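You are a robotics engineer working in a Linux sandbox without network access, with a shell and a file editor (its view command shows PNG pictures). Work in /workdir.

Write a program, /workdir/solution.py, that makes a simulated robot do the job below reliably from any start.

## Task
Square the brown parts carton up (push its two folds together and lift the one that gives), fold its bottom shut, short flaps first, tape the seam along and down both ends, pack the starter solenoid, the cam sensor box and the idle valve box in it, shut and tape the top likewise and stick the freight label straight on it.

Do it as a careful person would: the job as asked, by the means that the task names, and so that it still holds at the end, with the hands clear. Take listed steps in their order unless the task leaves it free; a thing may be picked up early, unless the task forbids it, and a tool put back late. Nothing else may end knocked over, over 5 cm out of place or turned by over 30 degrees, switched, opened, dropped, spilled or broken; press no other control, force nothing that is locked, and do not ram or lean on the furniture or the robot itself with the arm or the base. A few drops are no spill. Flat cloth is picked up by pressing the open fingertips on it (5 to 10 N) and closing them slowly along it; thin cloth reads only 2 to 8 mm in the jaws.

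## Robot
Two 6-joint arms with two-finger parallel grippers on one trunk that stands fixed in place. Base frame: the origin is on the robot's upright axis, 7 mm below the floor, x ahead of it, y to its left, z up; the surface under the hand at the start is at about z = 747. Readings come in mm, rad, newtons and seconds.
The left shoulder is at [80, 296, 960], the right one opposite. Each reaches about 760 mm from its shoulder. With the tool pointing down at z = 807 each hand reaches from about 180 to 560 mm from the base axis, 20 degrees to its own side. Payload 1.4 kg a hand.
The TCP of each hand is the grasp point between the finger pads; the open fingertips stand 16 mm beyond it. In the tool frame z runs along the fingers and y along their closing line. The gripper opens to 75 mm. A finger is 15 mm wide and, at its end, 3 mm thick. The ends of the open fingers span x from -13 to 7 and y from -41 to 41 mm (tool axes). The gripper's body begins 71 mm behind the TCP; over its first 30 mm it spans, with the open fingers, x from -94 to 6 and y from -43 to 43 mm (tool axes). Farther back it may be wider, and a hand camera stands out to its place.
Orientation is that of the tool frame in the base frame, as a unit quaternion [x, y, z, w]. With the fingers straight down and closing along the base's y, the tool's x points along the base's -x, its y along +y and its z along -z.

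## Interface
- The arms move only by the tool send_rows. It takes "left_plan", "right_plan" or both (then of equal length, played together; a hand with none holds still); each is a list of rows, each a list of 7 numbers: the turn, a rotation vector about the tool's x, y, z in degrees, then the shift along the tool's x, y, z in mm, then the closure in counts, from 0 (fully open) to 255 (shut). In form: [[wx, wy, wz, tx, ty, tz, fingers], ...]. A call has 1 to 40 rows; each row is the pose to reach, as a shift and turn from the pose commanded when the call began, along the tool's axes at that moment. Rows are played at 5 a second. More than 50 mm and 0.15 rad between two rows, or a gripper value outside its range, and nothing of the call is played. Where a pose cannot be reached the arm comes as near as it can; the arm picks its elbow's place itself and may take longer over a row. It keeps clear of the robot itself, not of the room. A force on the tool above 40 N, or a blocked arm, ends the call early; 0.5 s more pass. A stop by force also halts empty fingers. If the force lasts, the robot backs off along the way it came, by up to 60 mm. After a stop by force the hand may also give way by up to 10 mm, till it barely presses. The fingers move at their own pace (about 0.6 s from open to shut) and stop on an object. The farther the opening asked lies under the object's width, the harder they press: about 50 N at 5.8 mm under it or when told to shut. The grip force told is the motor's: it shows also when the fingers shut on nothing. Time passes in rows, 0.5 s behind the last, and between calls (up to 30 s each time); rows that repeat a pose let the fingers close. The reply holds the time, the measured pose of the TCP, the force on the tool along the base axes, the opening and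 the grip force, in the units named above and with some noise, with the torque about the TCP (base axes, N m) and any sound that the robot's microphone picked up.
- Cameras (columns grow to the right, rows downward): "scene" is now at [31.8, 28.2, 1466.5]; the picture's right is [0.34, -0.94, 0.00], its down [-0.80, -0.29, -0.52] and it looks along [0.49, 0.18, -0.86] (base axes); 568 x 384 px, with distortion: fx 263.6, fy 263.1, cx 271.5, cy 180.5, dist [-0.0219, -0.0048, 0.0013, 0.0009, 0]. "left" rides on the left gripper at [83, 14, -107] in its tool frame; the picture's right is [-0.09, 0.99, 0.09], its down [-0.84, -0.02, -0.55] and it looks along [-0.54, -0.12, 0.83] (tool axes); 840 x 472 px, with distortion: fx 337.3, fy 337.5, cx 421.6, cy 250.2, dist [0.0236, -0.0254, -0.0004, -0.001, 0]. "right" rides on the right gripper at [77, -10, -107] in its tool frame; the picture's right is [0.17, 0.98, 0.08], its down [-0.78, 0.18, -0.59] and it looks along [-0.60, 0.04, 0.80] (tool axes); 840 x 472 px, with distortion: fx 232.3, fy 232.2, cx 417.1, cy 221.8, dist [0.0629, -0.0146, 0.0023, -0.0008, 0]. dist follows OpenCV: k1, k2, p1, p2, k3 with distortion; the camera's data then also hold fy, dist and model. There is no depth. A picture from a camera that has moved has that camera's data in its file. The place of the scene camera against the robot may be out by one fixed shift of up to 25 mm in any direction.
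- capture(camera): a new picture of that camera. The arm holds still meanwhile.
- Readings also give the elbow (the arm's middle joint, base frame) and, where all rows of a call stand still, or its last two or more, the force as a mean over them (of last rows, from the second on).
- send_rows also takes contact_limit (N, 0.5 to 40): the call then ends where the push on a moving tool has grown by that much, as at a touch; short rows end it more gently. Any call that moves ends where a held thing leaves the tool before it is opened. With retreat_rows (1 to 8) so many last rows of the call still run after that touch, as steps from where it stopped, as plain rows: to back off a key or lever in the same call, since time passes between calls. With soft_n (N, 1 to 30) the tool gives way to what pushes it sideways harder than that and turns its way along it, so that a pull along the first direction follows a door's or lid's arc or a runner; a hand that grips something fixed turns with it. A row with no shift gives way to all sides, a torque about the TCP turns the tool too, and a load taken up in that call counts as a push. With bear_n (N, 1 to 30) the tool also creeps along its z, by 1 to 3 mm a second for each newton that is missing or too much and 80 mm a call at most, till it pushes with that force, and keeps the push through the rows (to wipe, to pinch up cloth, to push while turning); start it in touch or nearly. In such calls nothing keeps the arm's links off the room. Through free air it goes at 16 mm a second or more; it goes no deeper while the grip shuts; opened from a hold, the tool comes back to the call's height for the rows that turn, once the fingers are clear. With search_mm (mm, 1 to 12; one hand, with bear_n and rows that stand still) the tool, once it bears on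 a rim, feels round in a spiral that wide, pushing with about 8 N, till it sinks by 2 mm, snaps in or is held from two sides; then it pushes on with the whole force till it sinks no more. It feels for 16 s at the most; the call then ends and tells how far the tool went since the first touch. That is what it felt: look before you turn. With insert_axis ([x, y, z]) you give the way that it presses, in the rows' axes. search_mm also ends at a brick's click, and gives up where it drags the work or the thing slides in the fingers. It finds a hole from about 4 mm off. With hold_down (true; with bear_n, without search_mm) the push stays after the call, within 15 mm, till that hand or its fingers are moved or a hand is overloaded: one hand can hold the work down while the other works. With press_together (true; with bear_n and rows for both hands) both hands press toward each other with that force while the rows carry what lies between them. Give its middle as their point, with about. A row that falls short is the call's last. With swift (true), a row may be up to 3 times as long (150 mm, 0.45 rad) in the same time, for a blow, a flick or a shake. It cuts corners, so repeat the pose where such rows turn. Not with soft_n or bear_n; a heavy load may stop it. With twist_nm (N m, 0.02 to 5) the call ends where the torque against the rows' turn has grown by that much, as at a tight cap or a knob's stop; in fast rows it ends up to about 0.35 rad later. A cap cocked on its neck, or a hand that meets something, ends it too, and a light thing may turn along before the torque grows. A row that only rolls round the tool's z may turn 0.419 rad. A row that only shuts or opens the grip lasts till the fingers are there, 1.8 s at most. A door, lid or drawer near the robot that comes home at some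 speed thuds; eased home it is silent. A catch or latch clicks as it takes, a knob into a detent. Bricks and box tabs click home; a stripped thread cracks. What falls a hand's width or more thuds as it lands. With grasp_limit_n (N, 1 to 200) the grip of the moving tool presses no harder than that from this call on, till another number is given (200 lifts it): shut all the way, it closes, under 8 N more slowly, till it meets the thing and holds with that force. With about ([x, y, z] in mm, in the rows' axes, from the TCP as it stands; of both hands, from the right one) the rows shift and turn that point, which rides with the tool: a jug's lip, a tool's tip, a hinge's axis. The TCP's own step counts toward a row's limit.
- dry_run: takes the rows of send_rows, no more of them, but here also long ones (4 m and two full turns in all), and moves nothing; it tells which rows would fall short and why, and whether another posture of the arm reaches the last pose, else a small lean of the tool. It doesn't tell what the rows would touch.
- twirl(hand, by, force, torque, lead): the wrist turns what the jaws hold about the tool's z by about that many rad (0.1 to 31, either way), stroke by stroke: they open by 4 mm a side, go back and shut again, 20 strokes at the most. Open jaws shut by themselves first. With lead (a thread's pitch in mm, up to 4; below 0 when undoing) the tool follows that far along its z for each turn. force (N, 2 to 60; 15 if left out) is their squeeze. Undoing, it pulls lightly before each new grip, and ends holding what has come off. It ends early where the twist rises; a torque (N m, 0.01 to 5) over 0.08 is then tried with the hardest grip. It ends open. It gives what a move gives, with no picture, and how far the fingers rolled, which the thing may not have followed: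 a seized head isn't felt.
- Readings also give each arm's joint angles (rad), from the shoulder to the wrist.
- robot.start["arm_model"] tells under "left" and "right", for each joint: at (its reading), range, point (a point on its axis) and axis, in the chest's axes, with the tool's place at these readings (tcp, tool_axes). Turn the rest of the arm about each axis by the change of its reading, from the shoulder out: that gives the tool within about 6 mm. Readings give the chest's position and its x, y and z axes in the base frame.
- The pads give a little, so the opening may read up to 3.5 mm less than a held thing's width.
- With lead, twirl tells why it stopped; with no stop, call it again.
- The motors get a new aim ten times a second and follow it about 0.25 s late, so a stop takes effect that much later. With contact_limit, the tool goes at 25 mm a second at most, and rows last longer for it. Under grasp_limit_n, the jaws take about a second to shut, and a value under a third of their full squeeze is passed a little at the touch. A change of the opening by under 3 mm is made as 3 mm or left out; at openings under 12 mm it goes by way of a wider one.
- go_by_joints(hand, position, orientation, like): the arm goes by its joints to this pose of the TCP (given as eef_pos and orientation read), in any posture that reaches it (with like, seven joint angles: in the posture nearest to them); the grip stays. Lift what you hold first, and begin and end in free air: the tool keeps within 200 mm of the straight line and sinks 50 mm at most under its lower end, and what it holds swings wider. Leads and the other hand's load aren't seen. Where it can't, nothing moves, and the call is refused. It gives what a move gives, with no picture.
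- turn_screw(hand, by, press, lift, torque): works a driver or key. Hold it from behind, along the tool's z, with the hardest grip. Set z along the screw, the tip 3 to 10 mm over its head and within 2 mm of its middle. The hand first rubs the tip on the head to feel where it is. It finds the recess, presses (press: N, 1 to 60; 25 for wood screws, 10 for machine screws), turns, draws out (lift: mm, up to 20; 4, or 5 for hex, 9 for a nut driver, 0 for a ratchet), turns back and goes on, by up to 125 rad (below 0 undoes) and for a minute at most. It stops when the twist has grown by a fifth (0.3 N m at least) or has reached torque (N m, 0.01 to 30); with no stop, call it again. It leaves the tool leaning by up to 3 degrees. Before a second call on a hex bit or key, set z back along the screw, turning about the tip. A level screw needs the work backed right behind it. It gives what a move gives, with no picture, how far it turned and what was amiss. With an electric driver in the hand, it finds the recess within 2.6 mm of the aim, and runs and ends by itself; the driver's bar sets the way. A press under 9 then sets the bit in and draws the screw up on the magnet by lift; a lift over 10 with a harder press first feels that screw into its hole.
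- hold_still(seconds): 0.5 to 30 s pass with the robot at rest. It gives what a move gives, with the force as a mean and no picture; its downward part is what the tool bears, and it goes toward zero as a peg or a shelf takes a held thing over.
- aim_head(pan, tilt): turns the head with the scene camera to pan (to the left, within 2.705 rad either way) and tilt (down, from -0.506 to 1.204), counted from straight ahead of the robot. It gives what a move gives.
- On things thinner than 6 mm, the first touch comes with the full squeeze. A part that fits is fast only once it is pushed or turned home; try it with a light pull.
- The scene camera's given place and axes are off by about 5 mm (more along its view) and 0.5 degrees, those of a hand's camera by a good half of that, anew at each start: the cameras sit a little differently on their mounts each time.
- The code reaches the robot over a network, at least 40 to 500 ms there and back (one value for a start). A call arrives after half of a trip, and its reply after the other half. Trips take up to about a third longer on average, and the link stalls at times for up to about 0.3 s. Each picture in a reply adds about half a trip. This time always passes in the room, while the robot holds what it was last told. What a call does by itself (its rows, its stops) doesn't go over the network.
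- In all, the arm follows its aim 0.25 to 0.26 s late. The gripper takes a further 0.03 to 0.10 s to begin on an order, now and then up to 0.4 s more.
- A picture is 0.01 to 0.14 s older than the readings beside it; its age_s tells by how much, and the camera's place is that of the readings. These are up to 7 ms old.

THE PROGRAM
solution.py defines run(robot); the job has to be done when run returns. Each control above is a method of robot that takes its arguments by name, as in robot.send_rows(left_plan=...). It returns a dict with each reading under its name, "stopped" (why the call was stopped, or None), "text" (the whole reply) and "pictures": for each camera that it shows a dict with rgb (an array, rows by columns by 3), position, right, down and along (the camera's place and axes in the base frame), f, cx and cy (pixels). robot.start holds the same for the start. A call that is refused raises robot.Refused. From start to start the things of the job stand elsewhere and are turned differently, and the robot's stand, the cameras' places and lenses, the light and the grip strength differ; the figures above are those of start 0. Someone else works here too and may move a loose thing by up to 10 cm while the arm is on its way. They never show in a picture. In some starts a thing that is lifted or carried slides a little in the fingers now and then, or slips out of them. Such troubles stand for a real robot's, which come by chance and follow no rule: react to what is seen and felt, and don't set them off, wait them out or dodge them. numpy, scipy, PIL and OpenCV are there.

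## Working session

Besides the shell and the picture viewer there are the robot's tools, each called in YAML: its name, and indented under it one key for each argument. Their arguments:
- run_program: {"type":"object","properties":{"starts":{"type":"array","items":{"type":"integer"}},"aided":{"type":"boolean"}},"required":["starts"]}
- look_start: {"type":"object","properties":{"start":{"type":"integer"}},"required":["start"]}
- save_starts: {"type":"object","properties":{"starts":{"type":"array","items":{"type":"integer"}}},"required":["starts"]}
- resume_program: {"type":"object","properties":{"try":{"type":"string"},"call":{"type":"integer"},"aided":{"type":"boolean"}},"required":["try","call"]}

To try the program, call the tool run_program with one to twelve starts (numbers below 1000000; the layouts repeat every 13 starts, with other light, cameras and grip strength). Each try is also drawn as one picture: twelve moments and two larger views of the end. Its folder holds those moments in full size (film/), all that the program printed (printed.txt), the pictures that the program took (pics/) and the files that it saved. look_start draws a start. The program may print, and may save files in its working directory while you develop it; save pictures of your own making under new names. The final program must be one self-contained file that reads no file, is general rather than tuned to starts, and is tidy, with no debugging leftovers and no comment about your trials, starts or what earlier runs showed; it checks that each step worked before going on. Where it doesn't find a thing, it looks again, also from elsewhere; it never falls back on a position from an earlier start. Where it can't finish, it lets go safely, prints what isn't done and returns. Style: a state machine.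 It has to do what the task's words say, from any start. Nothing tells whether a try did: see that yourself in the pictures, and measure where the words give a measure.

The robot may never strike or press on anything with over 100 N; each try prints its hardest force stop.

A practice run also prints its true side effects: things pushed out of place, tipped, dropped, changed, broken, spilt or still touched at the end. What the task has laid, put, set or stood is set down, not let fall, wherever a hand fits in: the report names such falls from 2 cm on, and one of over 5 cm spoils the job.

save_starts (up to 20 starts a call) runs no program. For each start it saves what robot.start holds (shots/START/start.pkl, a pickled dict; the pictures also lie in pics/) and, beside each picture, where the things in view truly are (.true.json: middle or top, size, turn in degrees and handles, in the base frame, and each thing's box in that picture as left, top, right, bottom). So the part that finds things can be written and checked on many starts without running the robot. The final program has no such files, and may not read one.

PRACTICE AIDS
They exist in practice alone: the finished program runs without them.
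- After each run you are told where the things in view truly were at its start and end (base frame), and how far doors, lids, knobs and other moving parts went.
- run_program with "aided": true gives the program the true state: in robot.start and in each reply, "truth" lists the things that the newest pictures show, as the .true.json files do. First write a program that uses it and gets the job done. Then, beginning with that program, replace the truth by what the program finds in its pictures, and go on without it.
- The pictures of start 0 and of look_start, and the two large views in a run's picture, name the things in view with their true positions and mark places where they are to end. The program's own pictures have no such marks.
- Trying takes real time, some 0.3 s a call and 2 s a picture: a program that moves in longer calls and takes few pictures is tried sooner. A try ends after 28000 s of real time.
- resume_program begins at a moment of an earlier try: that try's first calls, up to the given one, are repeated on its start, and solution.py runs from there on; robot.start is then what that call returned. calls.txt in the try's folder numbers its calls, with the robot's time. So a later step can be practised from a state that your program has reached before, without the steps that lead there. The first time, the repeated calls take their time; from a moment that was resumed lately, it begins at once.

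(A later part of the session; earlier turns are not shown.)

```bash
cd /workdir; cat dev/model.py dev/plan.py dev/see.py
```

```text
FINGER_BALLS = np.array([[-1, 1, 12, 4], [2, 2, 2, 5], [-10, 2, 2, 5], [-20, 3, -8, 5], [0, 4, -14, 7], [-16, 5, -20, 7],
                         [-32, 5, -22, 6], [-2, 8, -35, 9], [-25, 8, -37, 10], [-48, 8, -39, 9], [-5, 12, -54, 12],
                         [-35, 12, -55, 12], [-62, 12, -56, 12], [-88, 12, -59, 10]], float)
BODY_BALLS = np.array([[x, y, -76, 17] for x in (-10, -44, -78) for y in (-35, 0, 35)]
                      + [[-44, 0, z, 30] for z in (-105, -140, -175)]
                      + [[x, 0, -126, 9] for x in (0, 20, 40, 60)] + [[86, 0, -122, 24]], float)
LENGTH, WIDTH, HEIGHT, FLAP, CARD = 230.0, 160.0, 101.0, 80.0, 3.5


def hand_balls(width):
    """Balls (x, y, z, radius in the tool's axes) that fill out a hand opened to `width`."""
    finger = FINGER_BALLS + [0, width / 2, 0, 0]
    return np.vstack([finger, finger * [1, -1, 1, 1], BODY_BALLS])


def moved(T, balls):
    centres = balls[:, :3] @ np.swapaxes(T[..., :3, :3], -1, -2) + T[..., None, :3, 3]
    return np.concatenate([centres, np.broadcast_to(balls[:, 3:], centres.shape[:-1] + (1,))], -1)


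def arm_balls(arm, q, tool_balls):
    """Balls round an arm and its hand, in the base frame, for one posture or many."""
    shoulder, elbow, pitch, wrist, axis, T = links(arm.hand, q + np.radians(arm.error[:6]))
    centres = [elbow + s * (pitch - elbow) for s in np.linspace(0, 1, 6)]
    centres += [(shoulder + elbow) / 2, wrist + 62 * axis]
    base = arm.base(arm.error)
    centres = apply(base, np.stack(centres, -2))
    radii = np.broadcast_to(vec(60, 65, 58, 50, 42, 42, 48, 40)[:, None], centres.shape[:-1] + (1,))
    return np.concatenate([np.concatenate([centres, radii], -1), moved(base @ T, tool_balls)], -2)


def box_gap(balls, boxes):
    """The least distance between each set of balls and a list of boxes (pose, size)."""
    gap = np.full(balls.shape[:-2], 1e3)
    for T, size in boxes:
        d = np.abs(apply(inv(T), balls[..., :3])) - np.asarray(size) / 2
        d = np.sqrt((np.maximum(d, 0) ** 2).sum(-1)) + np.minimum(d.max(-1), 0)
        gap = np.minimum(gap, (d - balls[..., 3]).min(-1))
    return gap


def ball_gap(balls, others):
    a, b = balls[..., :3], others[..., :3]
    squares = (a * a).sum(-1)[..., None] + (b * b).sum(-1)[..., None, :] - 2 * a @ np.swapaxes(b, -1, -2)
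    return (np.sqrt(np.maximum(squares, 0)) - balls[..., 3:] - others[..., None, :, 3]).min((-1, -2))


def wall(K, side, square=90.0):
    """A wall's middle, x pointing out of it. Sides 0 to 3: right end, back, left end, front."""
    across = WIDTH / 2 * vec(cosd(square), sind(square), 0)
    place = (LENGTH / 2 * X, across + 2 * Y, -LENGTH / 2 * X, -across - 2 * Y)[side]
    return K @ pose(place, rot(UP, 90 * side + (0 if side % 2 else square - 90)))


def hinge(K, side, end=1, square=90.0):
    """A flap's hinge: x points out of the wall, z along the unfolded flap."""
    return wall(K, side, square) @ turn(X, 90 - 90 * end) @ pose([0, 0, HEIGHT / 2 - (0 if side % 2 else CARD)])


def carton_boxes(K, upper=(0, 0, 0, 0), lower=(0, 0, 0, 0), square=90.0):
    """The walls and flaps of the carton about its middle K (x along the seam), the flaps folded by those angles."""
    boxes = [(wall(K, side, square), (CARD, (WIDTH, LENGTH)[side % 2], HEIGHT)) for side in range(4)]
    return boxes + [(hinge(K, side, end, square) @ turn(Y, -angles[side]) @ pose([0, 0, FLAP / 2]),
                     (CARD, (WIDTH, LENGTH)[side % 2] - 6, FLAP))
                    for end, angles in ((1, upper), (-1, lower)) for side in range(4) if angles[side] is not None]


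def lying(table, x, y, yaw, square):
    """The middle of a carton that lies on its front wall, whose middle is at x, y, the bottom toward the robot."""
    return (pose([x, y, table + CARD / 2], rot(UP, yaw) @ rot(X, 90))
            @ pose([WIDTH / 2 * cosd(square), WIDTH / 2 * sind(square) + 2, 0]))


class Carton:
    """The carton's middle K, the angle between its walls, and how far its bottom and top flaps are folded."""

    def __init__(self, K, square=90.0, bottom=(0, 0, 0, 0), top=(0, 0, 0, 0)):
        self.K, self.square, self.bottom, self.top = K, square, np.array(bottom, float), np.array(top, float)

    def boxes(self, K=None):
        return carton_boxes(self.K if K is None else K, self.bottom, self.top, self.square)

    def shifted(self, x, y, yaw):
        return pose(self.K[:3, 3] + [x, y, 0], rot(UP, yaw) @ self.K[:3, :3])
OTHER = {"left": "right", "right": "left"}


def fixtures(table):
    """The bench, and the robot's own shelf and mast, as boxes."""
    return {"bench": [(pose([600, 0, table - 100]), (1200, 2400, 200))],
            "robot": [(pose([-50, 0, 800]), (400, 1000, 204)), (pose([-20, 0, 1200]), (140, 140, 700))]}


def tool_balls(arm, width=None):
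    return np.vstack([hand_balls(75 * (1 - arm.grip / 255) if width is None else width), arm.held])


def clearance(rig, hand, q, skip=(), width=None):
    """How far the arm, at each of the postures q, stays from the room and from the other arm."""
    arm, other = rig.arms[hand], rig.arms[OTHER[hand]]
    balls = arm_balls(arm, q, tool_balls(arm, width))
    gap = box_gap(balls, [box for name, boxes in rig.room.items() if name not in skip for box in boxes])
    if "arm" in skip:
        return gap
    return np.minimum(gap, ball_gap(balls, arm_balls(other, rig.joints(other.hand), tool_balls(other))))


def leeway(rig, hand, ways, skip=(), width=None):
    """For each way (a series of tool poses) the least room to spare: mm of clearance, or 0.01 rad in a joint."""
    q, margin = rig.arms[hand].joints(ways)
    spare = 100 * margin.min(-1)
    good = np.flatnonzero(spare > 0)
    for part in np.array_split(good, 1 + len(good) * q.shape[1] // 1500):
        if len(part):
            spare[part] = np.minimum(spare[part], clearance(rig, hand, q[part], skip, width).min(-1))
    return spare


def route(rig, hand, goal, skip, width):
    """Postures that lead the arm to `goal` clear of the room: straight if it can, else by one or two detours."""
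    start = rig.joints(hand)
    ends = clearance(rig, hand, np.array([start, goal]), skip, width)
    share = np.linspace(0, 1, 25)[:, None]

    def spare(way):
        q = np.concatenate([a + share * (b - a) for a, b in zip([start] + way, way)])
        wanted = np.minimum(ends[0] - 3 + 25 * np.abs(q - start).max(1), ends[1] - 3 + 25 * np.abs(q - goal).max(1))
        return (clearance(rig, hand, q, skip, width) - np.minimum(wanted, 22)).min()

    best, chance = (spare([goal]), [goal]), np.random.default_rng(0)
    for k in range(1200):
        if best[0] >= 0:
            break
        spread = min(0.12 + k / 400, 0.9)
        stops = [start + s * (goal - start) for s in ((0.5,), (0.1, 0.9))[k % 2]]
        way = [np.clip(q + spread * (chance.normal(size=6) * 0.7 - vec(0, 1, 0, 0, 0, 0)), JOINT_LO + 0.2,
                       JOINT_HI - 0.2) for q in stops] + [goal]
        best = max(best, (spare(way), way), key=lambda found: found[0])
    if best[0] < -8:
        raise Failed(f"the {hand} arm finds no clear way")
    return best[1]


def travel(rig, hand, goal, grip=None, skip=(), rest=1):
    """Takes a hand through free air to a tool pose or a posture."""
    arm = rig.arms[hand]
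    if goal.ndim == 2:
        goal, margin = arm.joints(goal)
        if margin < -0.03:
            raise Failed(f"a pose is out of the {hand} hand's reach")
    grip = arm.grip if grip is None else grip
    way = route(rig, hand, goal, skip, 75 * (1 - grip / 255))
    return rig.swing(rest=rest, grips={hand: grip}, **{hand: way})


def attitudes(direction, spread, step=12.0, rolls=20):
    """Tool attitudes, at every roll, whose fingers point within `spread` degrees of a direction."""
    R = frame(direction, np.cross(direction, [0.31, 0.17, 0.9]) + 1e-3 * Y)
    leans = [rot(rot(UP, a) @ X, lean) for lean in np.arange(0, spread + 1e-6, step)
             for a in np.linspace(0, 360, max(1, round(360 * sind(lean) / step)), endpoint=False)]
    return (R @ np.array(leans)[:, None] @ rot(UP, np.arange(0, 360, rolls))).reshape(-1, 3, 3)
CORNERS = np.array([[x, y, z] for x in (-0.5, 0.5) for y in (-0.5, 0.5) for z in (-0.5, 0.5)])
EDGE_POINTS = np.array([[a + s * (b - a), a + (s + 0.02) * (b - a)] for i, a in enumerate(CORNERS) for b in CORNERS[:i]
                        if np.abs(a - b).sum() == 1 for s in np.linspace(0.06, 0.92, 9)])


def chroma(rgb):
    """Colour without brightness: the logarithms of red over green and of green over blue."""
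    logs = np.log(np.asarray(rgb, np.float32) + 6)
    return logs[..., :2] - logs[..., 1:]


def likeness(view, colour, ground):
    """A map that is 1 where the picture has that chroma and falls to 0 at the chroma of the ground."""
    d = chroma(cv2.GaussianBlur(view.rgb.astype(np.float32), (0, 0), 0.7)) - ground
    axis = (colour - ground) / np.sum((colour - ground) ** 2)
    along, aside = d @ axis, d @ vec(-axis[1], axis[0])
    return (np.clip(along, 0, 1) * np.clip(2 - 2.5 * np.abs(aside), 0, 1)).astype(np.float32)


def silhouette(view, hulls, scale=1):
    mask = np.zeros((scale * view.h, scale * view.w), np.uint8)
    for points in hulls:
        px = view.project(points.reshape(-1, 3))
        px = px[px[:, 0] > -9e3]
        if len(px) > 2:
            cv2.fillConvexPoly(mask, cv2.convexHull(np.round(scale * (px + 0.5) - 0.5).astype(np.int32)), 1)
    return mask


def pick(image, px, border=0):
    px = px.astype(np.float32)
    return cv2.remap(image, px[..., 0], px[..., 1], cv2.INTER_LINEAR, borderValue=border)


def box_edges(boxes):
    return [apply(T, EDGE_POINTS * size) for T, size in boxes]


def outline_matches(view, likely, solids, reach):
    """For the edge points on the solids' outline: their numbers, normals and the nearest step in the map."""
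    px = view.project(np.concatenate(solids))
    run = px[:, 1] - px[:, 0]
    length = np.linalg.norm(run, axis=1)
    px, normal = px[:, 0], run[:, ::-1] * [1, -1] / (length[:, None] + 1e-9)
    sides = pick(silhouette(view, solids, 3).astype(np.float32),
                 3 * (px[:, None] + normal[:, None] * [[-0.7], [0.7]] + 0.5) - 0.5, np.nan)
    normal *= np.sign(sides[:, :1] - sides[:, 1:])
    on = np.flatnonzero((np.abs(sides[:, 0] - sides[:, 1]) > 0.9) & (length > 0.08))
    if not len(on):
        return on, normal[on], px[on], 0
    steps = np.arange(-reach - 3, reach + 3.1, 0.25)
    profile = pick(likely, px[on, None] + normal[on, None] * steps[:, None], np.nan)
    seen = ~np.isnan(profile).any(1)
    taps = np.linspace(-3, 3, 25)
    taps = -taps * np.exp(-taps ** 2 / 3)
    fall = np.lib.stride_tricks.sliding_window_view(np.nan_to_num(profile), 25, 1) @ taps / taps[:12].sum()
    best = np.argmax(fall * (1 - 0.3 * (steps[12:-12] / reach) ** 2), 1)
    good = seen & (fall.max(1) > 0.25) & (best > 0) & (best < fall.shape[1] - 1)
    return on[good], normal[on[good]], (px[on] + normal[on] * steps[12:-12][best, None])[good], int(seen.sum())


def fit_outline(maps, shape, x, spread, reaches=(12, 7, 4, 2.5)):
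    """Fits shape(x), a list of convex solids, to maps of (view, likeness). Also gives the share of it that fits."""
    prior, share = np.array(x, float), 0.0
    for reach in reaches:
        found = [outline_matches(view, likely, shape(x), reach) for view, likely in maps]

        def residuals(x):
            points = np.concatenate(shape(x))[:, 0]
            return np.concatenate([((view.project(points[on]) - target) * normal).sum(1)
                                   for (view, _), (on, normal, target, _) in zip(maps, found)])

        if sum(len(f[0]) for f in found) < 8:
            return prior, 0.0
        x = refine(residuals, x, spread, 4, prior, reach / 4)
        share = np.sum(np.abs(residuals(x)) < 1.2) / sum(f[3] for f in found)
    return x, share


def best_rectangle(score, grid, size, yaws, rim):
    """The place and yaw at which a rectangle is fullest of `score` against a rim round it."""
    step = grid[0, 0, 0] - grid[1, 0, 0]
    n = int((math.hypot(*size) / 2 + 1.5 * rim) / step)
    offsets = -step * np.dstack([*np.mgrid[-n:n + 1, -n:n + 1], np.zeros((2 * n + 1, 2 * n + 1))])
    best = (-1e9,)
    for yaw in yaws:
        out = (np.abs(offsets @ rot(UP, yaw))[..., :2] - np.asarray(size) / 2).max(-1)
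        inner, outer = out < 0, (out >= 0) & (out < rim)
        fit = cv2.filter2D(score, -1, inner / inner.sum() - outer / outer.sum(), borderType=cv2.BORDER_CONSTANT)
        _, value, _, (col, row) = cv2.minMaxLoc(fit)
        best = max(best, (value, *grid[row, col, :2], yaw))
    return best[0], vec(*best[1:])


def find_flat_carton(view, table):
    """The flat carton's place (x, y, yaw of its front wall), how well it fits, and the chroma of card and bench."""
    grid = level_grid(190, 740, -560, 260, table + 6, 4.0)
    colours = chroma(cv2.GaussianBlur(view.sample(grid), (0, 0), 1))
    tint = colours.sum(-1)
    _, (x, y, yaw) = best_rectangle(np.clip(tint - np.percentile(tint, 20), 0, 0.5), grid,
                                    (LENGTH + WIDTH, HEIGHT + 2 * FLAP), range(-150, -30, 3), 20)
    out = (np.abs((grid - vec(x, y, 0)) @ rot(UP, yaw))[..., :2] - [(LENGTH + WIDTH) / 2, HEIGHT / 2 + FLAP]).max(-1)
    card, bench = np.median(colours[out < -15], 0), np.median(colours[(out > 10) & (out < 60)], 0)
    start = vec(x - WIDTH / 2 * cosd(yaw), y - WIDTH / 2 * sind(yaw), yaw)
    place, share = fit_outline([(view, likeness(view, card, bench))],
                               lambda p: box_edges(carton_boxes(lying(table, *p, 2), square=2)), start, (20, 20, 5))
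    return place, share, card, bench


def hidden_by_arms(rig, view):
    """The pixels that the arms may cover."""
    mask, eye = np.zeros((view.h, view.w), np.uint8), view.T[:3, 3]
    ring = np.column_stack([cosd(np.arange(0, 360, 30)), sind(np.arange(0, 360, 30)), np.zeros(12)])
    for hand, arm in rig.arms.items():
        balls = [b for b in arm_balls(arm, rig.joints(hand), tool_balls(arm)) if np.linalg.norm(b[:3] - eye) > b[3] + 45]
        mask |= silhouette(view, [b[:3] + (b[3] + 9) * ring @ frame(b[:3] - eye, view.T[:3, 1]).T for b in balls])
    return mask > 0


def card_map(rig, view, tints):
    return view, np.where(hidden_by_arms(rig, view), np.nan, likeness(view, *tints)).astype(np.float32)


def fit_carton(maps, carton, loose=25.0, square=0.0, bottom=0.0, top=0.0):
    """The carton where the maps show it on the bench; the numbers say how far each of its measures may be off."""
    spread = np.r_[loose, loose, loose / 3, square, np.broadcast_to(bottom, 4), np.broadcast_to(top, 4)]
    free = spread > 0

    def changed(x):
        d = np.zeros(12)
        d[free] = x
        return Carton(carton.shifted(*d[:3]), carton.square + d[3], carton.bottom + d[4:8], carton.top + d[8:])

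    x, share = fit_outline(maps, lambda x: box_edges(changed(x).boxes()), np.zeros(free.sum()), spread[free])
    return changed(x), share
```

```bash
cd /workdir; cat dev/job.py dev/gun.py dev/devlib.py dev/e19.py
```

```text
TIP = vec(-1, 0, 16)


def behind_tips(width=0.0):
    balls = hand_balls(width)
    return balls[balls[:, 2] < -5]


def fingertip_way(rig, hand, frames, shapes, direction, spread=50.0, keep=None):
    """Tool poses that carry the shut fingertips with `frames` and leave most room, the carton being `shapes` there.

    The arm stays on the outer side of the plane `keep`, given as a point and a normal."""
    R = attitudes(direction, spread)
    ways = np.array(frames)[None] @ tip_at(np.zeros(3), R, TIP)[:, None]
    spare = np.minimum(leeway(rig, hand, ways, ("carton", "arm"), 0.0), 30)
    good = np.flatnonzero(spare > 0)
    if not len(good):
        raise Failed(f"the {hand} hand cannot reach the carton")
    for k, boxes in enumerate(shapes):
        spare[good] = np.minimum(spare[good], 4 * box_gap(moved(ways[good, k], behind_tips()), boxes) + 12)
    if keep is not None:
        balls = arm_balls(rig.arms[hand], rig.arms[hand].joints(ways[good])[0], BODY_BALLS)
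        spare[good] = np.minimum(spare[good], 2 * ((balls[..., :3] - keep[0]) @ keep[1] - balls[..., 3]).min((1, 2)))
    best = np.argmax(spare + 20 * R[:, :, 2] @ unit(direction))
    log('way', hand, round(spare[best]), R[best][:, 2], R[best][:, 0])
    return ways[best]


def relook(rig, carton, tints, **free):
    maps = [card_map(rig, snap(rig, 'c'), tints)]
    guesses = [carton] + [Carton(carton.K, w, carton.bottom, carton.top) for w in (55, 70, 85) if free.get("square")]
    found, share = max((fit_carton(maps, guess, **free) for guess in guesses), key=lambda fit: fit[1])
    found, share = fit_carton(maps, found, **free)
    log('seen', I(found.K[:3, 3]), round(heading(found.K[:3, 0])), 'moved', I((found.K - carton.K)[:3, 3]), round(found.square), I(found.bottom), I(found.top), round(share, 2), angles(rig.robot))
    carton.__dict__.update(found.__dict__)
    rig.room["carton"] = carton.boxes()


def flap_pinches(carton, end, sides=range(4)):
    """Tool poses, in the carton's axes, that pinch a flap by its free edge, and the room that each leaves."""
    angles = carton.bottom if end > 0 else carton.top
    G = np.array([hinge(np.eye(4), side, end, carton.square) @ turn(Y, -angles[side])
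                  @ pose([0, s * ((WIDTH, LENGTH)[side % 2] / 2 - 34), FLAP - 14], rot(X, lean) @ frame(-UP, face * X))
                  for side in sides for s in np.linspace(-1, 1, 7) for lean in range(-60, 61, 10) for face in (1, -1)])
    room = box_gap(moved(np.stack([G, G @ pose(-45 * UP)], 1), hand_balls(40)), carton.boxes(np.eye(4))).min(1)
    return G[room > 3], room[room > 3]


def carry(rig, carton, goals, end, lift=45.0, hands=HANDS):
    """Pinches a flap and sets the carton down at the handiest of the goals."""
    G, room = flap_pinches(carton, end)
    back, up, best = pose(-45 * UP), pose(lift * UP), (0,)
    for hand in hands:
        def spare(K):
            return leeway(rig, hand, np.stack([K @ G @ back, K @ G, up @ K @ G], 1), ("carton", "arm"), 40)

        first = np.minimum(spare(carton.K), 3 * room)
        for goal in goals:
            both = np.minimum(first, spare(goal))
            best = max(best, (both.max(), hand, goal, G[np.argmax(both)]), key=lambda b: b[0])
    if not best[0]:
        raise Failed("no flap of the carton is within reach")
    _, hand, goal, G = best
    arm = rig.arms[hand]
    log('carry', hand, round(best[0]), round(heading(goal[:3, 0])), I(G[:3, 3]), G[:3, 2])
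    travel(rig, hand, carton.K @ G @ back, closure(40))
    rig.move(speed=80, **{hand: carton.K @ G})
    rig.grip(**{hand: SHUT}); state(rig, 'pinched', [hand])
    rig.move(**{hand: up @ carton.K @ G})
    points = np.concatenate(box_edges(carton.boxes(inv(G))))[::4, 0]
    arm.held, rig.room["carton"] = np.column_stack([points, np.full(len(points), 5.0)]), []
    travel(rig, hand, up @ goal @ G)
    rig.move(speed=60, rest=2, **{hand: goal @ G}); rig.look(); state(rig, 'down', [hand])
    rig.grip(**{hand: closure(40)})
    rig.move(**{hand: goal @ G @ back})
    carton.K = goal
    arm.held, rig.room["carton"] = arm.held[:0], carton.boxes()
    return hand


def outline_balls(boxes, radius=4.0):
    points = np.concatenate(box_edges(boxes))[::4, 0]
    return np.column_stack([points, np.full(len(points), radius)])


def pinch_room(rig, hand, K, G, lift=45.0):
    ways = np.stack([K @ G @ pose(-45 * UP), K @ G, pose(lift * UP) @ K @ G], 1)
    return leeway(rig, hand, ways, ("carton", "arm"), 40)


def pushed(K, aside, length):
    """Where the lying carton gets when it is pushed along its own axis, `aside` of its middle."""
    swing = math.degrees(length * aside / 94.0 ** 2)
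    return pose(K[:3, 3] - length * rot(UP, swing / 2) @ K[:3, 2], rot(UP, swing) @ K[:3, :3])


def nudge(rig, carton, goals):
    """Pushes the lying carton by its near edge to where a flap is easier to pinch. False if nothing is to be won."""
    G, room = flap_pinches(carton, 1)
    ends = {h: np.minimum(3 * room, np.max([pinch_room(rig, h, K, G) for K in goals], 0)) for h in HANDS}
    balls = outline_balls(carton.boxes(np.eye(4)))
    things = [box for name, boxes in rig.room.items() if name not in ("carton", "bench") for box in boxes]
    clear = min(box_gap(moved(carton.K, balls), things), 15)

    def worth(aside, length):
        K = pushed(carton.K, aside, length)
        if box_gap(moved(np.array([K, pushed(carton.K, aside, length / 2)]), balls), things).min() < clear:
            return -1e3
        return min(32, max(np.minimum(end[end > 5], pinch_room(rig, h, K, G[end > 5])).max(initial=-50)
                           for h, end in ends.items() if (end > 5).any())) - 0.08 * length

    now = worth(0, 0)
    best, aside, length = max((worth(a, n), a, n) for a in (-85, -55, -25, 0) for n in range(12, 90, 12))
    log('nudge', round(now), round(best), aside, length)
    if now > 18 or best < now + 3:
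        return False
    edge = apply(hinge(np.eye(4), 1, 1, carton.square), [-14, 0, FLAP + 5])
    edge[0] = np.clip(aside, edge[0] - 90, edge[0] + 90)
    Ks = [pushed(carton.K, aside, n) for n in np.linspace(0, length, 5)]
    points = [apply(Ks[0], edge + 18 * UP)] + [apply(K, edge) for K in Ks] + [apply(Ks[-1], edge + 18 * UP)]
    way = fingertip_way(rig, "left", pose(points), [carton.boxes(K) for K in Ks[:1] + Ks + Ks[-1:]], -UP, 36)
    travel(rig, "left", way[0], SHUT, rest=0)
    rig.move(speed=70, left=[*way[1:-1], *way[-2:]])
    carton.K = Ks[-1]
    rig.room["carton"] = carton.boxes()
    travel(rig, "left", PARK)
    return True


def flaps_of(carton, end):
    return carton.bottom if end > 0 else carton.top


def without_flap(carton, end, side):
    angles = [None if s == side else a for s, a in enumerate(flaps_of(carton, end))]
    return carton_boxes(carton.K, *((angles, carton.top) if end > 0 else (carton.bottom, angles)))


def rest_angle(fold):
    return 0.6 * fold - 6


def bend(rig, carton, end, sides, folds=(54, 46)):
    """Pinches one of these flaps, twists the carton square by it, and breaks its crease. Gives the side."""
    best = (0,)
    for fold in folds:
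        for side in sides:
            half = (WIDTH / 2 - 44, LENGTH / 2 - 19)[side % 2]
            places = np.array([pose([0, s, FLAP - 12], rot(X, lean) @ frame(-UP, face * X)) for face in (1, -1)
                               for s in np.linspace(-half, half, 7) for lean in range(-90, 91, 10)])
            start = flaps_of(carton, end)[side]
            stages = [(carton.square, start)] + [(89, max(angle, start)) for angle in np.linspace(0, fold, 4)]
            ways = np.array([hinge(carton.K, side, end, w) @ turn(Y, -a) for w, a in stages])[None] @ places[:, None]
            own = box_gap(moved(ways[:, 1:], hand_balls(14)), without_flap(carton, end, side)).min(1)
            own = np.minimum(own, box_gap(moved(ways[:, 0], hand_balls(40)), carton.boxes()))
            for hand in HANDS:
                spare = np.minimum(leeway(rig, hand, ways, ("carton", "arm"), 14), 3 * own)
                best = max(best, (spare.max(), hand, side, fold, ways[np.argmax(spare)]), key=lambda b: b[0])
        if best[0] > 12:
            break
    if not best[0]:
        raise Failed("a flap is out of reach")
    _, hand, side, fold, way = best
    log('bend', hand, side, fold, round(best[0]), way[0][:3, 2])
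    back = pose(-45 * UP)
    park(rig, OTHER[hand])
    travel(rig, hand, way[0] @ back, closure(40))
    rig.move(speed=80, **{hand: way[0]})
    rig.grip(**{hand: SHUT}); state(rig, 'pinched', [hand])
    press = (2.8, 5.0)[side % 2]
    rig.move(speed=90, rest=2, **{hand: [pushing(T, -share * press * UP, carton.K[:3, 3])
                                         for T, share in zip(way[1:], (0.35, 0.75, 0.95, 1))]})
    rig.look(hand); state(rig, 'bent', [hand]); snap(rig, 'bent')
    rig.move(speed=120, **{hand: [way[3], blend(way[2], way[3], 0.6)]})
    rig.grip(**{hand: closure(20)})
    rig.move(**{hand: rig.aim(hand) @ back})
    carton.square, flaps_of(carton, end)[side] = 88.0, rest_angle(fold)
    rig.room["carton"] = carton.boxes()
    park(rig, hand)
    return side


def park(rig, *hands):
    for hand in hands or HANDS:
        if np.abs(rig.joints(hand) - PARK).max() > 0.1:
            travel(rig, hand, PARK)


def tuck(rig, carton, end, side, reach=48.0, fold=160.0):
    """Pushes a bent short flap down with one open finger, then closes the jaws on flap and wall to over-fold it."""
    H, start = hinge(carton.K, side, end, carton.square), flaps_of(carton, end)[side]
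    angles = np.r_[start - 22, np.linspace(start, 135, 7)]
    tips = np.array([apply(turn(Y, -a), [3, 0, reach]) for a in angles])
    tips = np.vstack([tips[0] + 45 * UP, tips])
    R = np.array([rot(X, lean) @ frame(-UP, face * X) for lean in range(-30, 31, 6) for face in (1, -1)])
    tools = np.concatenate([tip_at(s * Y + 39 * X, R, TIP) for s in range(-50, 51, 10)])
    ways = H @ pose(tips)[None] @ tools[:, None]
    own = box_gap(moved(ways, hand_balls(75)), without_flap(carton, end, side)).min(1)
    spare = {h: np.minimum(leeway(rig, h, ways, ("carton", "arm"), 75), 3 * own) for h in HANDS}
    hand = max(HANDS, key=lambda h: spare[h].max())
    if spare[hand].max() <= 0:
        raise Failed("a short flap is out of reach")
    way = ways[np.argmax(spare[hand])]
    log('tuck', hand, side, round(spare[hand].max()), way[0][:3, 2])
    park(rig, OTHER[hand])
    travel(rig, hand, way[0], OPEN, rest=0)
    keys = [pushing(T, -np.interp(a - start, (0, 30), (0, 5)) * UP, apply(H, tip)) for T, a, tip in zip(way[1:], angles, tips[1:])]
    for part in (keys[:4], keys[4:6], keys[6:]):
        rig.move(speed=70, rest=2, **{hand: part}); rig.look(hand); state(rig, 'push', [hand])
    snap(rig, 'push')
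    for width in (55, 38, 24):
        depth = math.sqrt(reach ** 2 - min(width - 7, 34) ** 2)
        T = pose(H[:3, :3] @ (vec(3 - width / 2, 0, -depth) - tips[-1] - 39 * X)) @ way[-1]
        rig.move(speed=60, rest=2, grips={hand: closure(width)}, **{hand: pushing(T, -3 * UP)}); rig.look(hand); state(rig, 'shut', [hand])
    rig.move(speed=70, grips={hand: closure(50)}, **{hand: [way[-1], way[-3], pose(70 * UP) @ way[-3]]}); rig.look(hand); state(rig, 'off', [hand])
    flaps_of(carton, end)[side] = 88
    rig.room["carton"] = carton.boxes()
    park(rig, hand)
ROLLER, ROLLER_RADIUS = vec(149, -51, 0), 12.5
GUN_WEIGHT, GUN_MIDDLE = 4.4, vec(22, -5, -3)
GUN_BALLS = np.array([[x, -16, 0, 17] for x in range(-135, -20, 22)]
                     + [[43.5 + 30 * cosd(a), 10.5 + 30 * sind(a), 0, 28] for a in range(0, 360, 45)]
                     + [[105, -30, 0, 22], [*ROLLER, ROLLER_RADIUS]], float)


def gun_grasp(along, tilt, face):
    """The tool's pose in the gun's axes; with face 1 the hand's camera is on the roller's side."""
    return pose([along, -16, 0], rot(Y, -tilt) @ frame(-UP, -face * Y))


def gun_at(S, along, up, lean):
    """The gun's pose with its roller at a place in the seam's axes S (x the way of travel) and its handle leaning."""
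    R = rot(Y, lean) @ np.column_stack([-UP, -X, Y])
    return S @ pose(vec(along, 0, up) - R @ ROLLER, R)


def gun_boxes(A):
    return [(A @ pose([-82, -16, 0]), (134, 24, 40)), (A @ pose([43.5, 10.5, -2]), (109, 109, 54)),
            (A @ pose([125, -35, -2]), (74, 58, 54))]


def gun_way(rig, places, face, tilts):
    """The best grasp that takes the gun from the bench at all these places, and the room that it leaves."""
    choices = [(along, tilt) for along in (-32, -45, -58, -71) for tilt in tilts]
    G = np.array([gun_grasp(along, tilt, face) for along, tilt in choices])
    ways = np.stack([pose(lift * UP) @ A @ G for A in places for lift in (10, 60)], 1)
    own = box_gap(moved(G, hand_balls(45)), gun_boxes(np.eye(4))[1:])
    spare = np.minimum(leeway(rig, "right", ways, ("gun", "arm"), 50), np.minimum(2.5 * own, 22))
    best = np.argmax(spare + [0.05 * along - 0.05 * abs(tilt) for along, tilt in choices]); log('gun way', choices[best], spare[best])
    return G[best], spare[best]


def lift_gun(rig, A, G):
    travel(rig, "right", pose(60 * UP) @ A @ G, closure(55), rest=0)
    rig.move(speed=80, rest=2, right=A @ G)
    rig.grip(right=SHUT); state(rig, 'gripped', ['right'])
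    rig.arms["right"].take(moved(inv(G), GUN_BALLS), GUN_WEIGHT, apply(inv(G), GUN_MIDDLE))
    rig.room["gun"] = []


def drop_gun(rig, B, G):
    rig.move(speed=80, rest=2, right=B @ G)
    rig.grip(right=closure(55))
    rig.move(right=pose(60 * UP) @ B @ G)
    rig.arms["right"].take()
    rig.room["gun"] = gun_boxes(B)


def move_gun(rig, A, B):
    """Moves the gun on the bench from A to B."""
    G, _ = gun_way(rig, [A, B], -1, range(-30, 46, 15))
    lift_gun(rig, A, G)
    rig.move(right=[pushing(pose(15 * UP) @ T @ G, 2.5 * UP, T[:3, 3]) for T in (A, B)])
    drop_gun(rig, B, G)


def seam(rig, carton, end):
    """Axes on the middle of the shut face, x along the seam toward the left."""
    along = carton.K[:3, 0] * np.sign(carton.K[1, 0])
    return pose(carton.K[:3, 3] + (HEIGHT / 2 + 2) * UP, rot(UP, heading(along)))
import pickle, base64, copy
np.set_printoptions(precision=1,suppress=True,linewidth=170)
class Spy:
    """counts calls, keeps the newest truth"""
    def __init__(s,robot,n=0):
        s.r=robot; s.n=n; s.start=robot.start; s.Refused=robot.Refused; s.truth={}; s.fresh=set(); s.eat(robot.start); s.pics=[]
    def eat(s,r):
        s.fresh=set()
        for t in r.get('truth') or []:
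            k=t['name'].replace('brown parts carton ','').replace('brown parts ',''); s.truth[k]=t; s.fresh.add(k)
    def __getattr__(s,name):
        def f(**k):
            r=getattr(s.r,name)(**k); s.n+=1; s.eat(r)
            if r.get('stopped'): log('STOP',s.n,r['stopped'])
            if name!='dry_run':
                ex=[l for l in r['text'].split('\n') if not l.startswith(('left_','right_','chest','head pan','clock','taken')) and 'joints allow' not in l]
                if ex: log('NOTE',s.n,ex)
            return r
        return f
def log(*a):
    with open('log.txt','a') as f: print(*a,file=f)
def angles(sp):
    ab=lambda k:''.join(w[0] for w in k.split()[:2])
    c=sp.truth.get('carton') if 'carton' in sp.fresh else None
    w=[(180-sp.truth[k]['now'] if k[0]=='b' else sp.truth[k]['now']) for k in sorted(sp.fresh) if k.endswith('wall')]
    return (f"W={w[-1]:.1f} " if w else '')+' '.join(f"{ab(k)}={sp.truth[k]['now']:.0f}" for k in sorted(sp.fresh,key=lambda k:k.split()[::-1]) if k.endswith('flap') and abs(sp.truth[k]['now'])>1.5)+(f" |{vec(*c['centre']).astype(int)} y{c['yaw']:.0f} t{c['tilt']}" if c else '')
def checkpoint(name,rig,**more):
    r=copy.copy(rig); r.robot=None; r.reading={k:v for k,v in r.reading.items() if k!='pictures'}
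    pickle.dump(dict(n=rig.robot.n,rig={**r.__dict__,'arms':{h:a.__dict__ for h,a in r.arms.items()}},more=more,truth=rig.robot.truth),open(f'ck_{name}.pkl','wb')); log('checkpoint',name,rig.robot.n)
def restore(robot):
    d=pickle.loads(base64.b64decode(CK)); rig=Rig.__new__(Rig); rig.__dict__.update(d['rig']); rig.robot=Spy(robot,d['n']); rig.robot.truth={**d['truth'],**rig.robot.truth}
    for h in HANDS:
        a=Arm.__new__(Arm); a.load=np.zeros(6); a.lead=np.zeros(6); a.take(); a.__dict__.update(d['rig']['arms'][h]); rig.arms[h]=a
    if not getattr(rig,'room',None):
        rig.room=fixtures(rig.table)
        for k,t in rig.robot.truth.items():
            if 'size' in t and 'centre' in t and k not in ('carton','freight label'): rig.room[k]=[(pose(vec(*t['centre'])+[11,-2,2],rot(UP,t['yaw'])),t['size'])]
        rig.room['leaflet']=[(pose([760,-260,850]),(60,420,260))]
    return rig,d['more']
def snap(rig,name,cam='scene'):
    v=rig.look(cam); cv2.imwrite(f's_{rig.robot.n:03d}_{name}.png',v.rgb[...,::-1]); pickle.dump({k:x for k,x in v.__dict__.items() if k!='rgb'},open(f's_{rig.robot.n:03d}_{name}.pkl','wb')); return v
def I(a): return '['+' '.join(str(int(round(x))) for x in a)+']'
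def state(rig,tag,hands=HANDS):
    log(rig.robot.n,tag,*[f"{h[0]}{I(rig.tool(h)[:3,3])} d{I((rig.tool(h)-rig.aim(h))[:3,3])} r{I(np.degrees(rotvec(rig.tool(h)[:3,:3]@rig.aim(h)[:3,:3].T)))} F{I(rig.force(h))}"+(f" o{rig.opening(h):.1f}" if 0.4<rig.opening(h)<74 else '') for h in hands],angles(rig.robot))
def viewpose(rig,hand,target,dist,along=(0,0,-1),floor=None):
    mount=rig.arms[hand].mount[:3,3]; best=None; along=unit(along)
    B=frame(along,[0.3,1,0.1]); q0=rig.joints(hand)
    for t in (0,8,16,24,32,42):
        for a in range(0,360,45) if t else (0,):
            d=B@rot(UP,a)@rot([1,0,0],t)@UP
            for r in range(0,360,15):
                R=frame(d,B[:,1])@rot(UP,r)@rot([0,1,0],17)
                T=pose(target-dist*d-R@mount,R); q,m=rig.arms[hand].joints(T)
                if m>0.08 and apply(T,[0,0,16])[2]>(floor or rig.table+80):
                    s=t-10*min(m,.4)+2*np.abs(q-q0).max()
                    if best is None or s<best[0]: best=(s,T)
    return best[1]
def run(robot):
    import traceback
    try: main(robot)
    except Exception as e: log(' < '.join(f'{f.name}:{f.line[:70]}' for f in traceback.extract_tb(e.__traceback__)[:0:-1]),repr(e))
def overlay(view,solids,scale=2,col=(0,255,255)):
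    im=cv2.resize(view.rgb[...,::-1],None,fx=scale,fy=scale,interpolation=cv2.INTER_CUBIC)
    for p in view.project(np.concatenate(solids)[:,0]): cv2.circle(im,tuple(np.round((p+.5)*scale-.5).astype(int).tolist()),0,col,-1)
    return im
def ck(name,rig,carton,tints,**more): checkpoint(name,rig,carton=carton.__dict__,tints=tints,**more)
def back(robot):
    rig,m=restore(robot); c=Carton(np.eye(4)); c.__dict__.update(m['carton']); return rig,c,m['tints'],m
def true_gun(rig):
    rig.look(); t=rig.robot.truth['red tape gun']; return pose([t['centre'][0]+13,t['centre'][1],rig.table+29],rot(UP,t['yaw']))
def main(robot):
    rig,c,tints,m=back(robot); G,S=m['G'],m['S']@turn(UP,-1.5)
    rig.arms["right"].take(moved(inv(G), GUN_BALLS), GUN_WEIGHT, apply(inv(G), GUN_MIDDLE))
    known=set(rig.robot.truth)
    def key(s,z,lean,fs=0,fz=0):
        A=gun_at(S,s,z,lean); return pushing(A@G,S[:3,:3]@vec(fs,0,fz),apply(A,ROLLER))
    def rep(tag):
        rig.look('right'); A=inv(S)@rig.tool('right')@inv(G)
        log(rig.robot.n,tag,I(apply(A,ROLLER)),'lean',round(math.degrees(math.atan2(-A[0,0],-A[2,0]))),'ax',I(57*A[[0,2],2]),'F',I(rig.force('right')@S[:3,:3]+4.4*UP),angles(rig.robot),[rig.robot.truth[k] for k in rig.robot.fresh-known if 'flap' not in k])
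    def go(*K): rig.move(speed=60,rest=2,right=[key(*k) for k in K]); rep(K[-1])
    go((-160,-55,15))
    go((-129,-55,15),(-129,-55,15,5))
    go((-129,-25,20,5)); go((-129,0,25,5))
    go((-124,9,30,5,-5),(-115,13,35,0,-10),(-85,13,35,0,-12)); snap(rig,'top')
    go((-10,13,35,0,-12)); snap(rig,'top'); ck('mid',rig,c,tints,**{**{k:m[k] for k in 'ABG'},'S':S})
```

```bash
cd /workdir; cat dev/e10.py dev/e12.py dev/e16.py dev/e17.py dev/e18.py dev/off.py dev/fake.py dev/build.py; ls runs; cat runs/038*/log.txt; ls runs/038*/ runs/038*/pics runs/038*/film
```

```text
TIP=vec(-1,0,16)
def main(robot):
    rig=Rig(Spy(robot))
    rig.swing(left=PARK,right=PARK); rig.robot.aim_head(pan=-0.1,tilt=1.05); m=calibrate(rig); log({h:(len(x),round(max(x),1)) for h,x in m.items()},rig.table)
    p,sh,card,bench=find_flat_carton(snap(rig,'flat'),rig.table); log(p,sh); checkpoint('cal',rig,p=p,card=card,bench=bench)
    C=pose([*p[:2],rig.table],rot(UP,p[2]))@pose([-115,0,0])   # origin at left fold
    u,v=C[:3,0],C[:3,1]; P=lambda a,b,c:apply(C,[a,b,c])
    def tilt(deg): return frame(rot(v,deg)@-UP,-u)   # + : fingers point toward -u
    rig.swing(grips=dict(left=SHUT,right=SHUT),left=tip_at(P(-12,0,100),tilt(-30)),right=tip_at(P(400,0,100),tilt(0)))
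    rig.move(left=pushing(tip_at(P(-12,0,0),tilt(-33)),-1*UP),right=tip_at(P(402,0,-2),tilt(0)),rest=2)
    def fold(th): return P(230+160*math.cos(math.radians(th))+1,0,160*math.sin(math.radians(th))+3)
    def keys(th,F,down=2):
        a=P(-3,0,0); d=unit(fold(th)-a); s=min(9+th*0.15,18)
        return pushing(tip_at(a,tilt(-min(42,max(33,th-70)))),F*u*(d@u)-down*UP,a),pushing(tip_at(fold(th),tilt(-min(25,max(0,th-30)*0.35)),(0,3+s*0.2,16-s)),-F*d,fold(th))
    def go(*K,left=True):
        k=[keys(*x) for x in K]
        rig.move(speed=80,right=[x[1] for x in k],**(dict(left=[x[0] for x in k]) if left else {}))
    go((2,4),(6,6),(6,24),(10,22),(15,18),(22,13),(30,9)); state(rig,30)
    go((45,6),(60,5),(75,4),(90,4),(100,4),(110,4)); state(rig,110)
    rig.move(left=tip_at(P(-90,0,110),tilt(-42)))
    go((125,4),(140,4),left=False); rig.robot.hold_still(seconds=3)
    go(*[(th,0) for th in (140,125,110,95,80,65)],left=False)
    rig.swing(left=PARK,right=PARK); vw=snap(rig,'sq')
    p,sh=fit_outline([(vw,likeness(vw,card,bench))],lambda p:box_edges(carton_boxes(lying(rig.table,*p),square=p[3])),np.r_[p,90],(20,20,5,10)); state(rig,(p,sh),[])
    checkpoint('sq',rig,p=p,card=card,bench=bench)
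    A=lying(rig.table,*p)@turn(X,-90); u=A[:3,0]
    rig.room['carton']=carton_boxes(A@turn(X,90))
    def rep(tag):
        rig.look(); t=rig.robot.truth
        log(tag,*[I(apply(inv(A)@rig.tool(h),TIP)) for h in HANDS],[t[h+' wall']['centre'][2] if h+' wall' in rig.robot.fresh else None for h in HANDS],I(rig.force('left')),I(rig.force('right')),angles(rig.robot))
    for grip,gam,tw in ((SHUT,30,0),):
        def T(h,up=0,out=0):
            n=SIDE[h]*u; R=frame(n*cosd(gam)-UP*sind(gam),np.cross(n,-UP))@rot(UP,-tw*SIDE[h]); return tip_at(A[:3,3]-(117+out)*n+up*UP,R,TIP)
        for h in HANDS: travel(rig,h,T(h,0,15),grip)
        for up,F in ((0,0),(0,4),(-15,4),(15,4),(0,4)):
            rig.move(speed=40,**{h:pushing(T(h,up),F*SIDE[h]*u,apply(T(h,up),TIP)) for h in HANDS},rest=2); rep((up,F))
        rig.move(speed=60,**{h:[T(h),T(h,0,15)] for h in HANDS})
def main(robot):
    rig,m=restore(robot)
    v=rig.look(); d=pickle.loads(base64.b64decode(CK))
    c=Carton(lying(rig.table,394,-124,-95.2,86),86); rig.room['carton']=c.boxes()
    col=lambda p:np.median(chroma(v.sample(p)).reshape(-1,2),0)
    tints=(col(level_grid(340,440,-170,-70,rig.table+164,4)),col(level_grid(300,500,-380,-300,rig.table,4)))
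    relook(rig,c,tints,square=5)
    goals=[pose([440,-110,rig.table+HEIGHT/2+FLAP],rot(UP,y)) for y in (90,105,120,135)]
    for k in range(2):
        if not nudge(rig,c,goals): break
        relook(rig,c,tints,square=5)
    ck('slid',rig,c,tints)
    h=carry(rig,c,goals,1)
    travel(rig,h,PARK); relook(rig,c,tints,square=5); ck('stand',rig,c,tints)
def main(robot):
    rig,c,tints,m=back(robot)
    tuck(rig,c,1,0); relook(rig,c,tints,square=3)
    bend(rig,c,1,[2]); relook(rig,c,tints,square=3)
    tuck(rig,c,1,2); relook(rig,c,tints,square=3); ck('short',rig,c,tints)
def main(robot):
    rig,c,tints,m=back(robot)
    h=carry(rig,c,[pose([470,-130,c.K[2,3]],rot(UP,100))],1,lift=25); park(rig); relook(rig,c,tints)
    for s in (3,1):
        bend(rig,c,1,[s],(70,62,54)); relook(rig,c,tints,bottom=(0,5,0,5))
    ck('long',rig,c,tints)
    A=true_gun(rig); del rig.room['red tape gun']; rig.room['gun']=gun_boxes(A)
    B=A@pose([-20,0,0])@turn(UP,62)@pose([20,0,0])
    move_gun(rig,A,B); park(rig); B2=true_gun(rig); log(B[:3,3],heading(B[:3,0]),B2[:3,3],heading(B2[:3,0])); snap(rig,'gun')
    ck('turned',rig,c,tints,B=B)
def main(robot):
    rig,c,tints,m=back(robot)
    for s in (3,1):
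        bend(rig,c,1,[s],(78,75)); relook(rig,c,tints,bottom=(0,5,0,5))
    A=true_gun(rig); del rig.room['red tape gun']; rig.room['gun']=gun_boxes(A)
    B=pose(A[:3,3]+[-30,-20,0],rot(UP,48))
    move_gun(rig,A,B); park(rig); B2=true_gun(rig); log(B[:3,3],B2[:3,3],heading(B2[:3,0])); snap(rig,'gun')
    if heading(B2[:3,0])<0: B2=B
    G,_=gun_way(rig,[B2],1,(8,)); lift_gun(rig,B2,G); rig.move(right=pose(80*UP)@B2@G,rest=3); state(rig,rig.reading['right_moment'],['right']); snap(rig,'held','right')
    S=seam(rig,c,1)
    travel(rig,'right',gun_at(S,-170,-55,15)@G,rest=3); state(rig,rig.reading['right_moment'],['right'])
    R=rot(Y,52)@frame(-UP,-Y); P=lambda z:S@tip_at(vec(85,0,z),R,TIP)
    travel(rig,'left',P(85),OPEN,rest=0)
    for z,w,f in ((45,75,2),(25,64,8),(0,50,16)):
        rig.move(speed=60,rest=2,grips=dict(left=closure(w)),left=pushing(P(z),-f*UP,apply(P(z),TIP))); rig.look('left'); state(rig,z,['left'])
    snap(rig,'hold'); log(rig.robot.truth['red tape gun'],I((rig.tool('right')@inv(G))[:3,3])); snap(rig,'hold','right'); snap(rig,'hold','left')
    ck('hold',rig,c,tints,A=A,B=B2,G=G,S=S)
for _f in 'lib0 vis0 rig calib model plan see job gun devlib'.split(): exec(compile(open(f'/workdir/dev/{_f}.py').read(),f'/workdir/dev/{_f}.py','exec'))
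import json,glob,sys,os,time
sys.path.insert(0,'/workdir/dev')
from mont import mont
os.system('rm -f /tmp/m.jpg')
def loadpic(f):
    d=json.load(open(f[:-4]+'.json')); d['rgb']=cv2.imread(f)[...,::-1]; return d
def load(f): return View(loadpic(f))
def loadsnap(f):
    v=View.__new__(View); v.__dict__.update(pickle.load(open(f[:-4]+'.pkl','rb'))); v.rgb=cv2.imread(f)[...,::-1].copy(); return v
def loadrig(f):
    global CK
    class R: start={}; Refused=None
    CK=base64.b64encode(open(f,'rb').read()); return restore(R)
def loadck(f):
    rig,m=loadrig(f); c=Carton(np.eye(4)); c.__dict__.update(m['carton']); return rig,c,m['tints'],m
"""dry run of solution.py on an ideal robot: catches crashes and unreachable poses"""
import os,pickle,sys
G={'__name__':'s'}; exec(compile(open('/workdir/solution.py').read(),'/workdir/solution.py','exec'),G); globals().update(G)
os.makedirs('/tmp/fake',exist_ok=True); os.chdir('/tmp/fake'); os.system('rm -f *; touch log.txt')
class Fake:
    class Refused(Exception): pass
    def __init__(s):
        d=pickle.loads(base64.b64decode(CK)); s.start=pickle.load(open('/workdir/shots/8/start.pkl','rb')); s.T={h:d['rig']['arms'][h]['command'] for h in HANDS}; s.o={h:75 for h in HANDS}; s.rows=0
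    def rep(s,**k):
        r=dict(stopped=None,text='clock',clock=s.rows/5)
        for h in HANDS: r.update({h+'_eef_pos':s.T[h][:3,3],h+'_orientation':Rot.from_matrix(s.T[h][:3,:3]).as_quat(),h+'_ft_force':[0,0,0],h+'_moment':[0,0,0],h+'_opening':s.o[h],h+'_grip_force':0})
        return r
    hold_still=aim_head=rep
    def capture(s,camera): return dict(pictures=s.start['pictures'],text='clock')
    def send_rows(s,**k):
        for h in HANDS:
            T0=s.T[h]
            for r in k.get(h+'_plan',[]):
                T=T0@small_pose(np.r_[r[3:6],r[:3]]); D=inv(s.T[h])@T
                assert np.linalg.norm(D[:3,3])<50 and np.linalg.norm(rotvec(D[:3,:3]))<.15,'row too long'
                s.T[h]=T; s.o[h]=max(21,75*(1-r[6]/255))
        s.rows+=3+len(k.get('left_plan') or k['right_plan']); return s.rep()
G['state']=lambda *a,**k:None
G['fit_carton']=lambda maps,c,**k:(c,1.0)
f=Fake(); run(f); t=open('log.txt').read(); print('fake:',t.strip()[-700:],f.rows/5,'s')
import sys,base64,os,pickle
# build.py experiment.py [checkpoint.pkl]
parts=[p for p in 'lib0 vis0 rig calib model plan see job gun'.split() if os.path.exists(f'/workdir/dev/{p}.py')]
src='\n\n'.join(open(f'/workdir/dev/{p}.py').read() for p in parts+['devlib'])
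if len(sys.argv)>2:
    b=open(sys.argv[2],'rb').read(); src+='\nCK=%r\n'%base64.b64encode(b).decode(); print('call',pickle.loads(b)['n'])
open('/workdir/solution.py','w').write(src+'\n\n'+'\n'.join(open(f).read() for f in sys.argv[1].split(',')))
002_start1
003_start8
004_start8
005_start1
005_start17
005_start8
006_start8
007_start8
008_start8
009_start8
010_start8
011_start8
012_start8
013_start8
014_start8
015_start8
016_start8
017_start8
018_start8
019_start8
020_start8
021_start8
022_start8
023_start11
024_start11
025_start8
026_start8
027_start8
028_start8
029_start8
030_start8
031_start8
032_start8
033_start8
034_start8
035_start8
036_start8
037_start8
038_start8
233 (-160, -55, 15) [-159 0 -54] lean 15 ax [0 0] F [0 0 0] W=89.6 bb=90 fb=90 lb=90 rb=90 |[ 543 -112  864] y103 t90 []
NOTE 234 ['heard: rip']
235 (-129, -55, 15, 5) [-128 -4 -52] lean 15 ax [0 -1] F [-6 0 1] W=89.6 bb=90 fb=90 lb=90 rb=90 |[ 543 -111  865] y103 t90 []
NOTE 236 ['heard: rip']
237 (-129, -25, 20, 5) [-122 0 -28] lean 19 ax [-1 0] F [-5 0 -1] W=89.6 bb=90 fb=90 lb=90 rb=90 |[ 542 -106  869] y103 t90 []
NOTE 238 ['heard: rip']
239 (-129, 0, 25, 5) [-120 -2 -4] lean 24 ax [-1 0] F [-5 0 -1] W=89.6 bb=90 fb=90 lb=90 rb=90 |[ 542 -105  870] y103 t90 []
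NOTE 240 ['heard: snap']
241 (-85, 13, 35, 0, -12) [-134 66 -38] lean 40 ax [8 12] F [-7 1 5] W=91.7 bb=90 fb=90 lb=90 rb=90 bt=3 ft=-2 |[ 529 -113  864] y99 t90 []
244 (-10, 13, 35, 0, -12) [-77 67 -36] lean 45 ax [8 13] F [-8 2 4] W=91.7 bb=90 fb=90 rb=90 bt=2 |[520 -57 864] y97 t90 []
checkpoint mid 245
runs/038_start8/:
calls.txt
ck_mid.pkl
film
film.png
log.txt
pics
printed.txt
s_242_top.pkl
s_242_top.png
s_245_top.pkl
s_245_top.png
solution.py

runs/038_start8/film:
00_455s.png
01_455s.png
02_468s.png
03_468s.png
04_468s.png
05_468s.png
06_471s.png
07_471s.png
08_471s.png
09_471s.png
10_471s.png
11_471s.png

runs/038_start8/pics:
281_left.json
281_left.png
283_right.json
283_right.png
285_right.json
285_right.png
287_right.json
287_right.png
289_right.json
289_right.png
291_right.json
291_right.png
292_scene.json
292_scene.png
294_right.json
294_right.png
295_scene.json
295_scene.png
```

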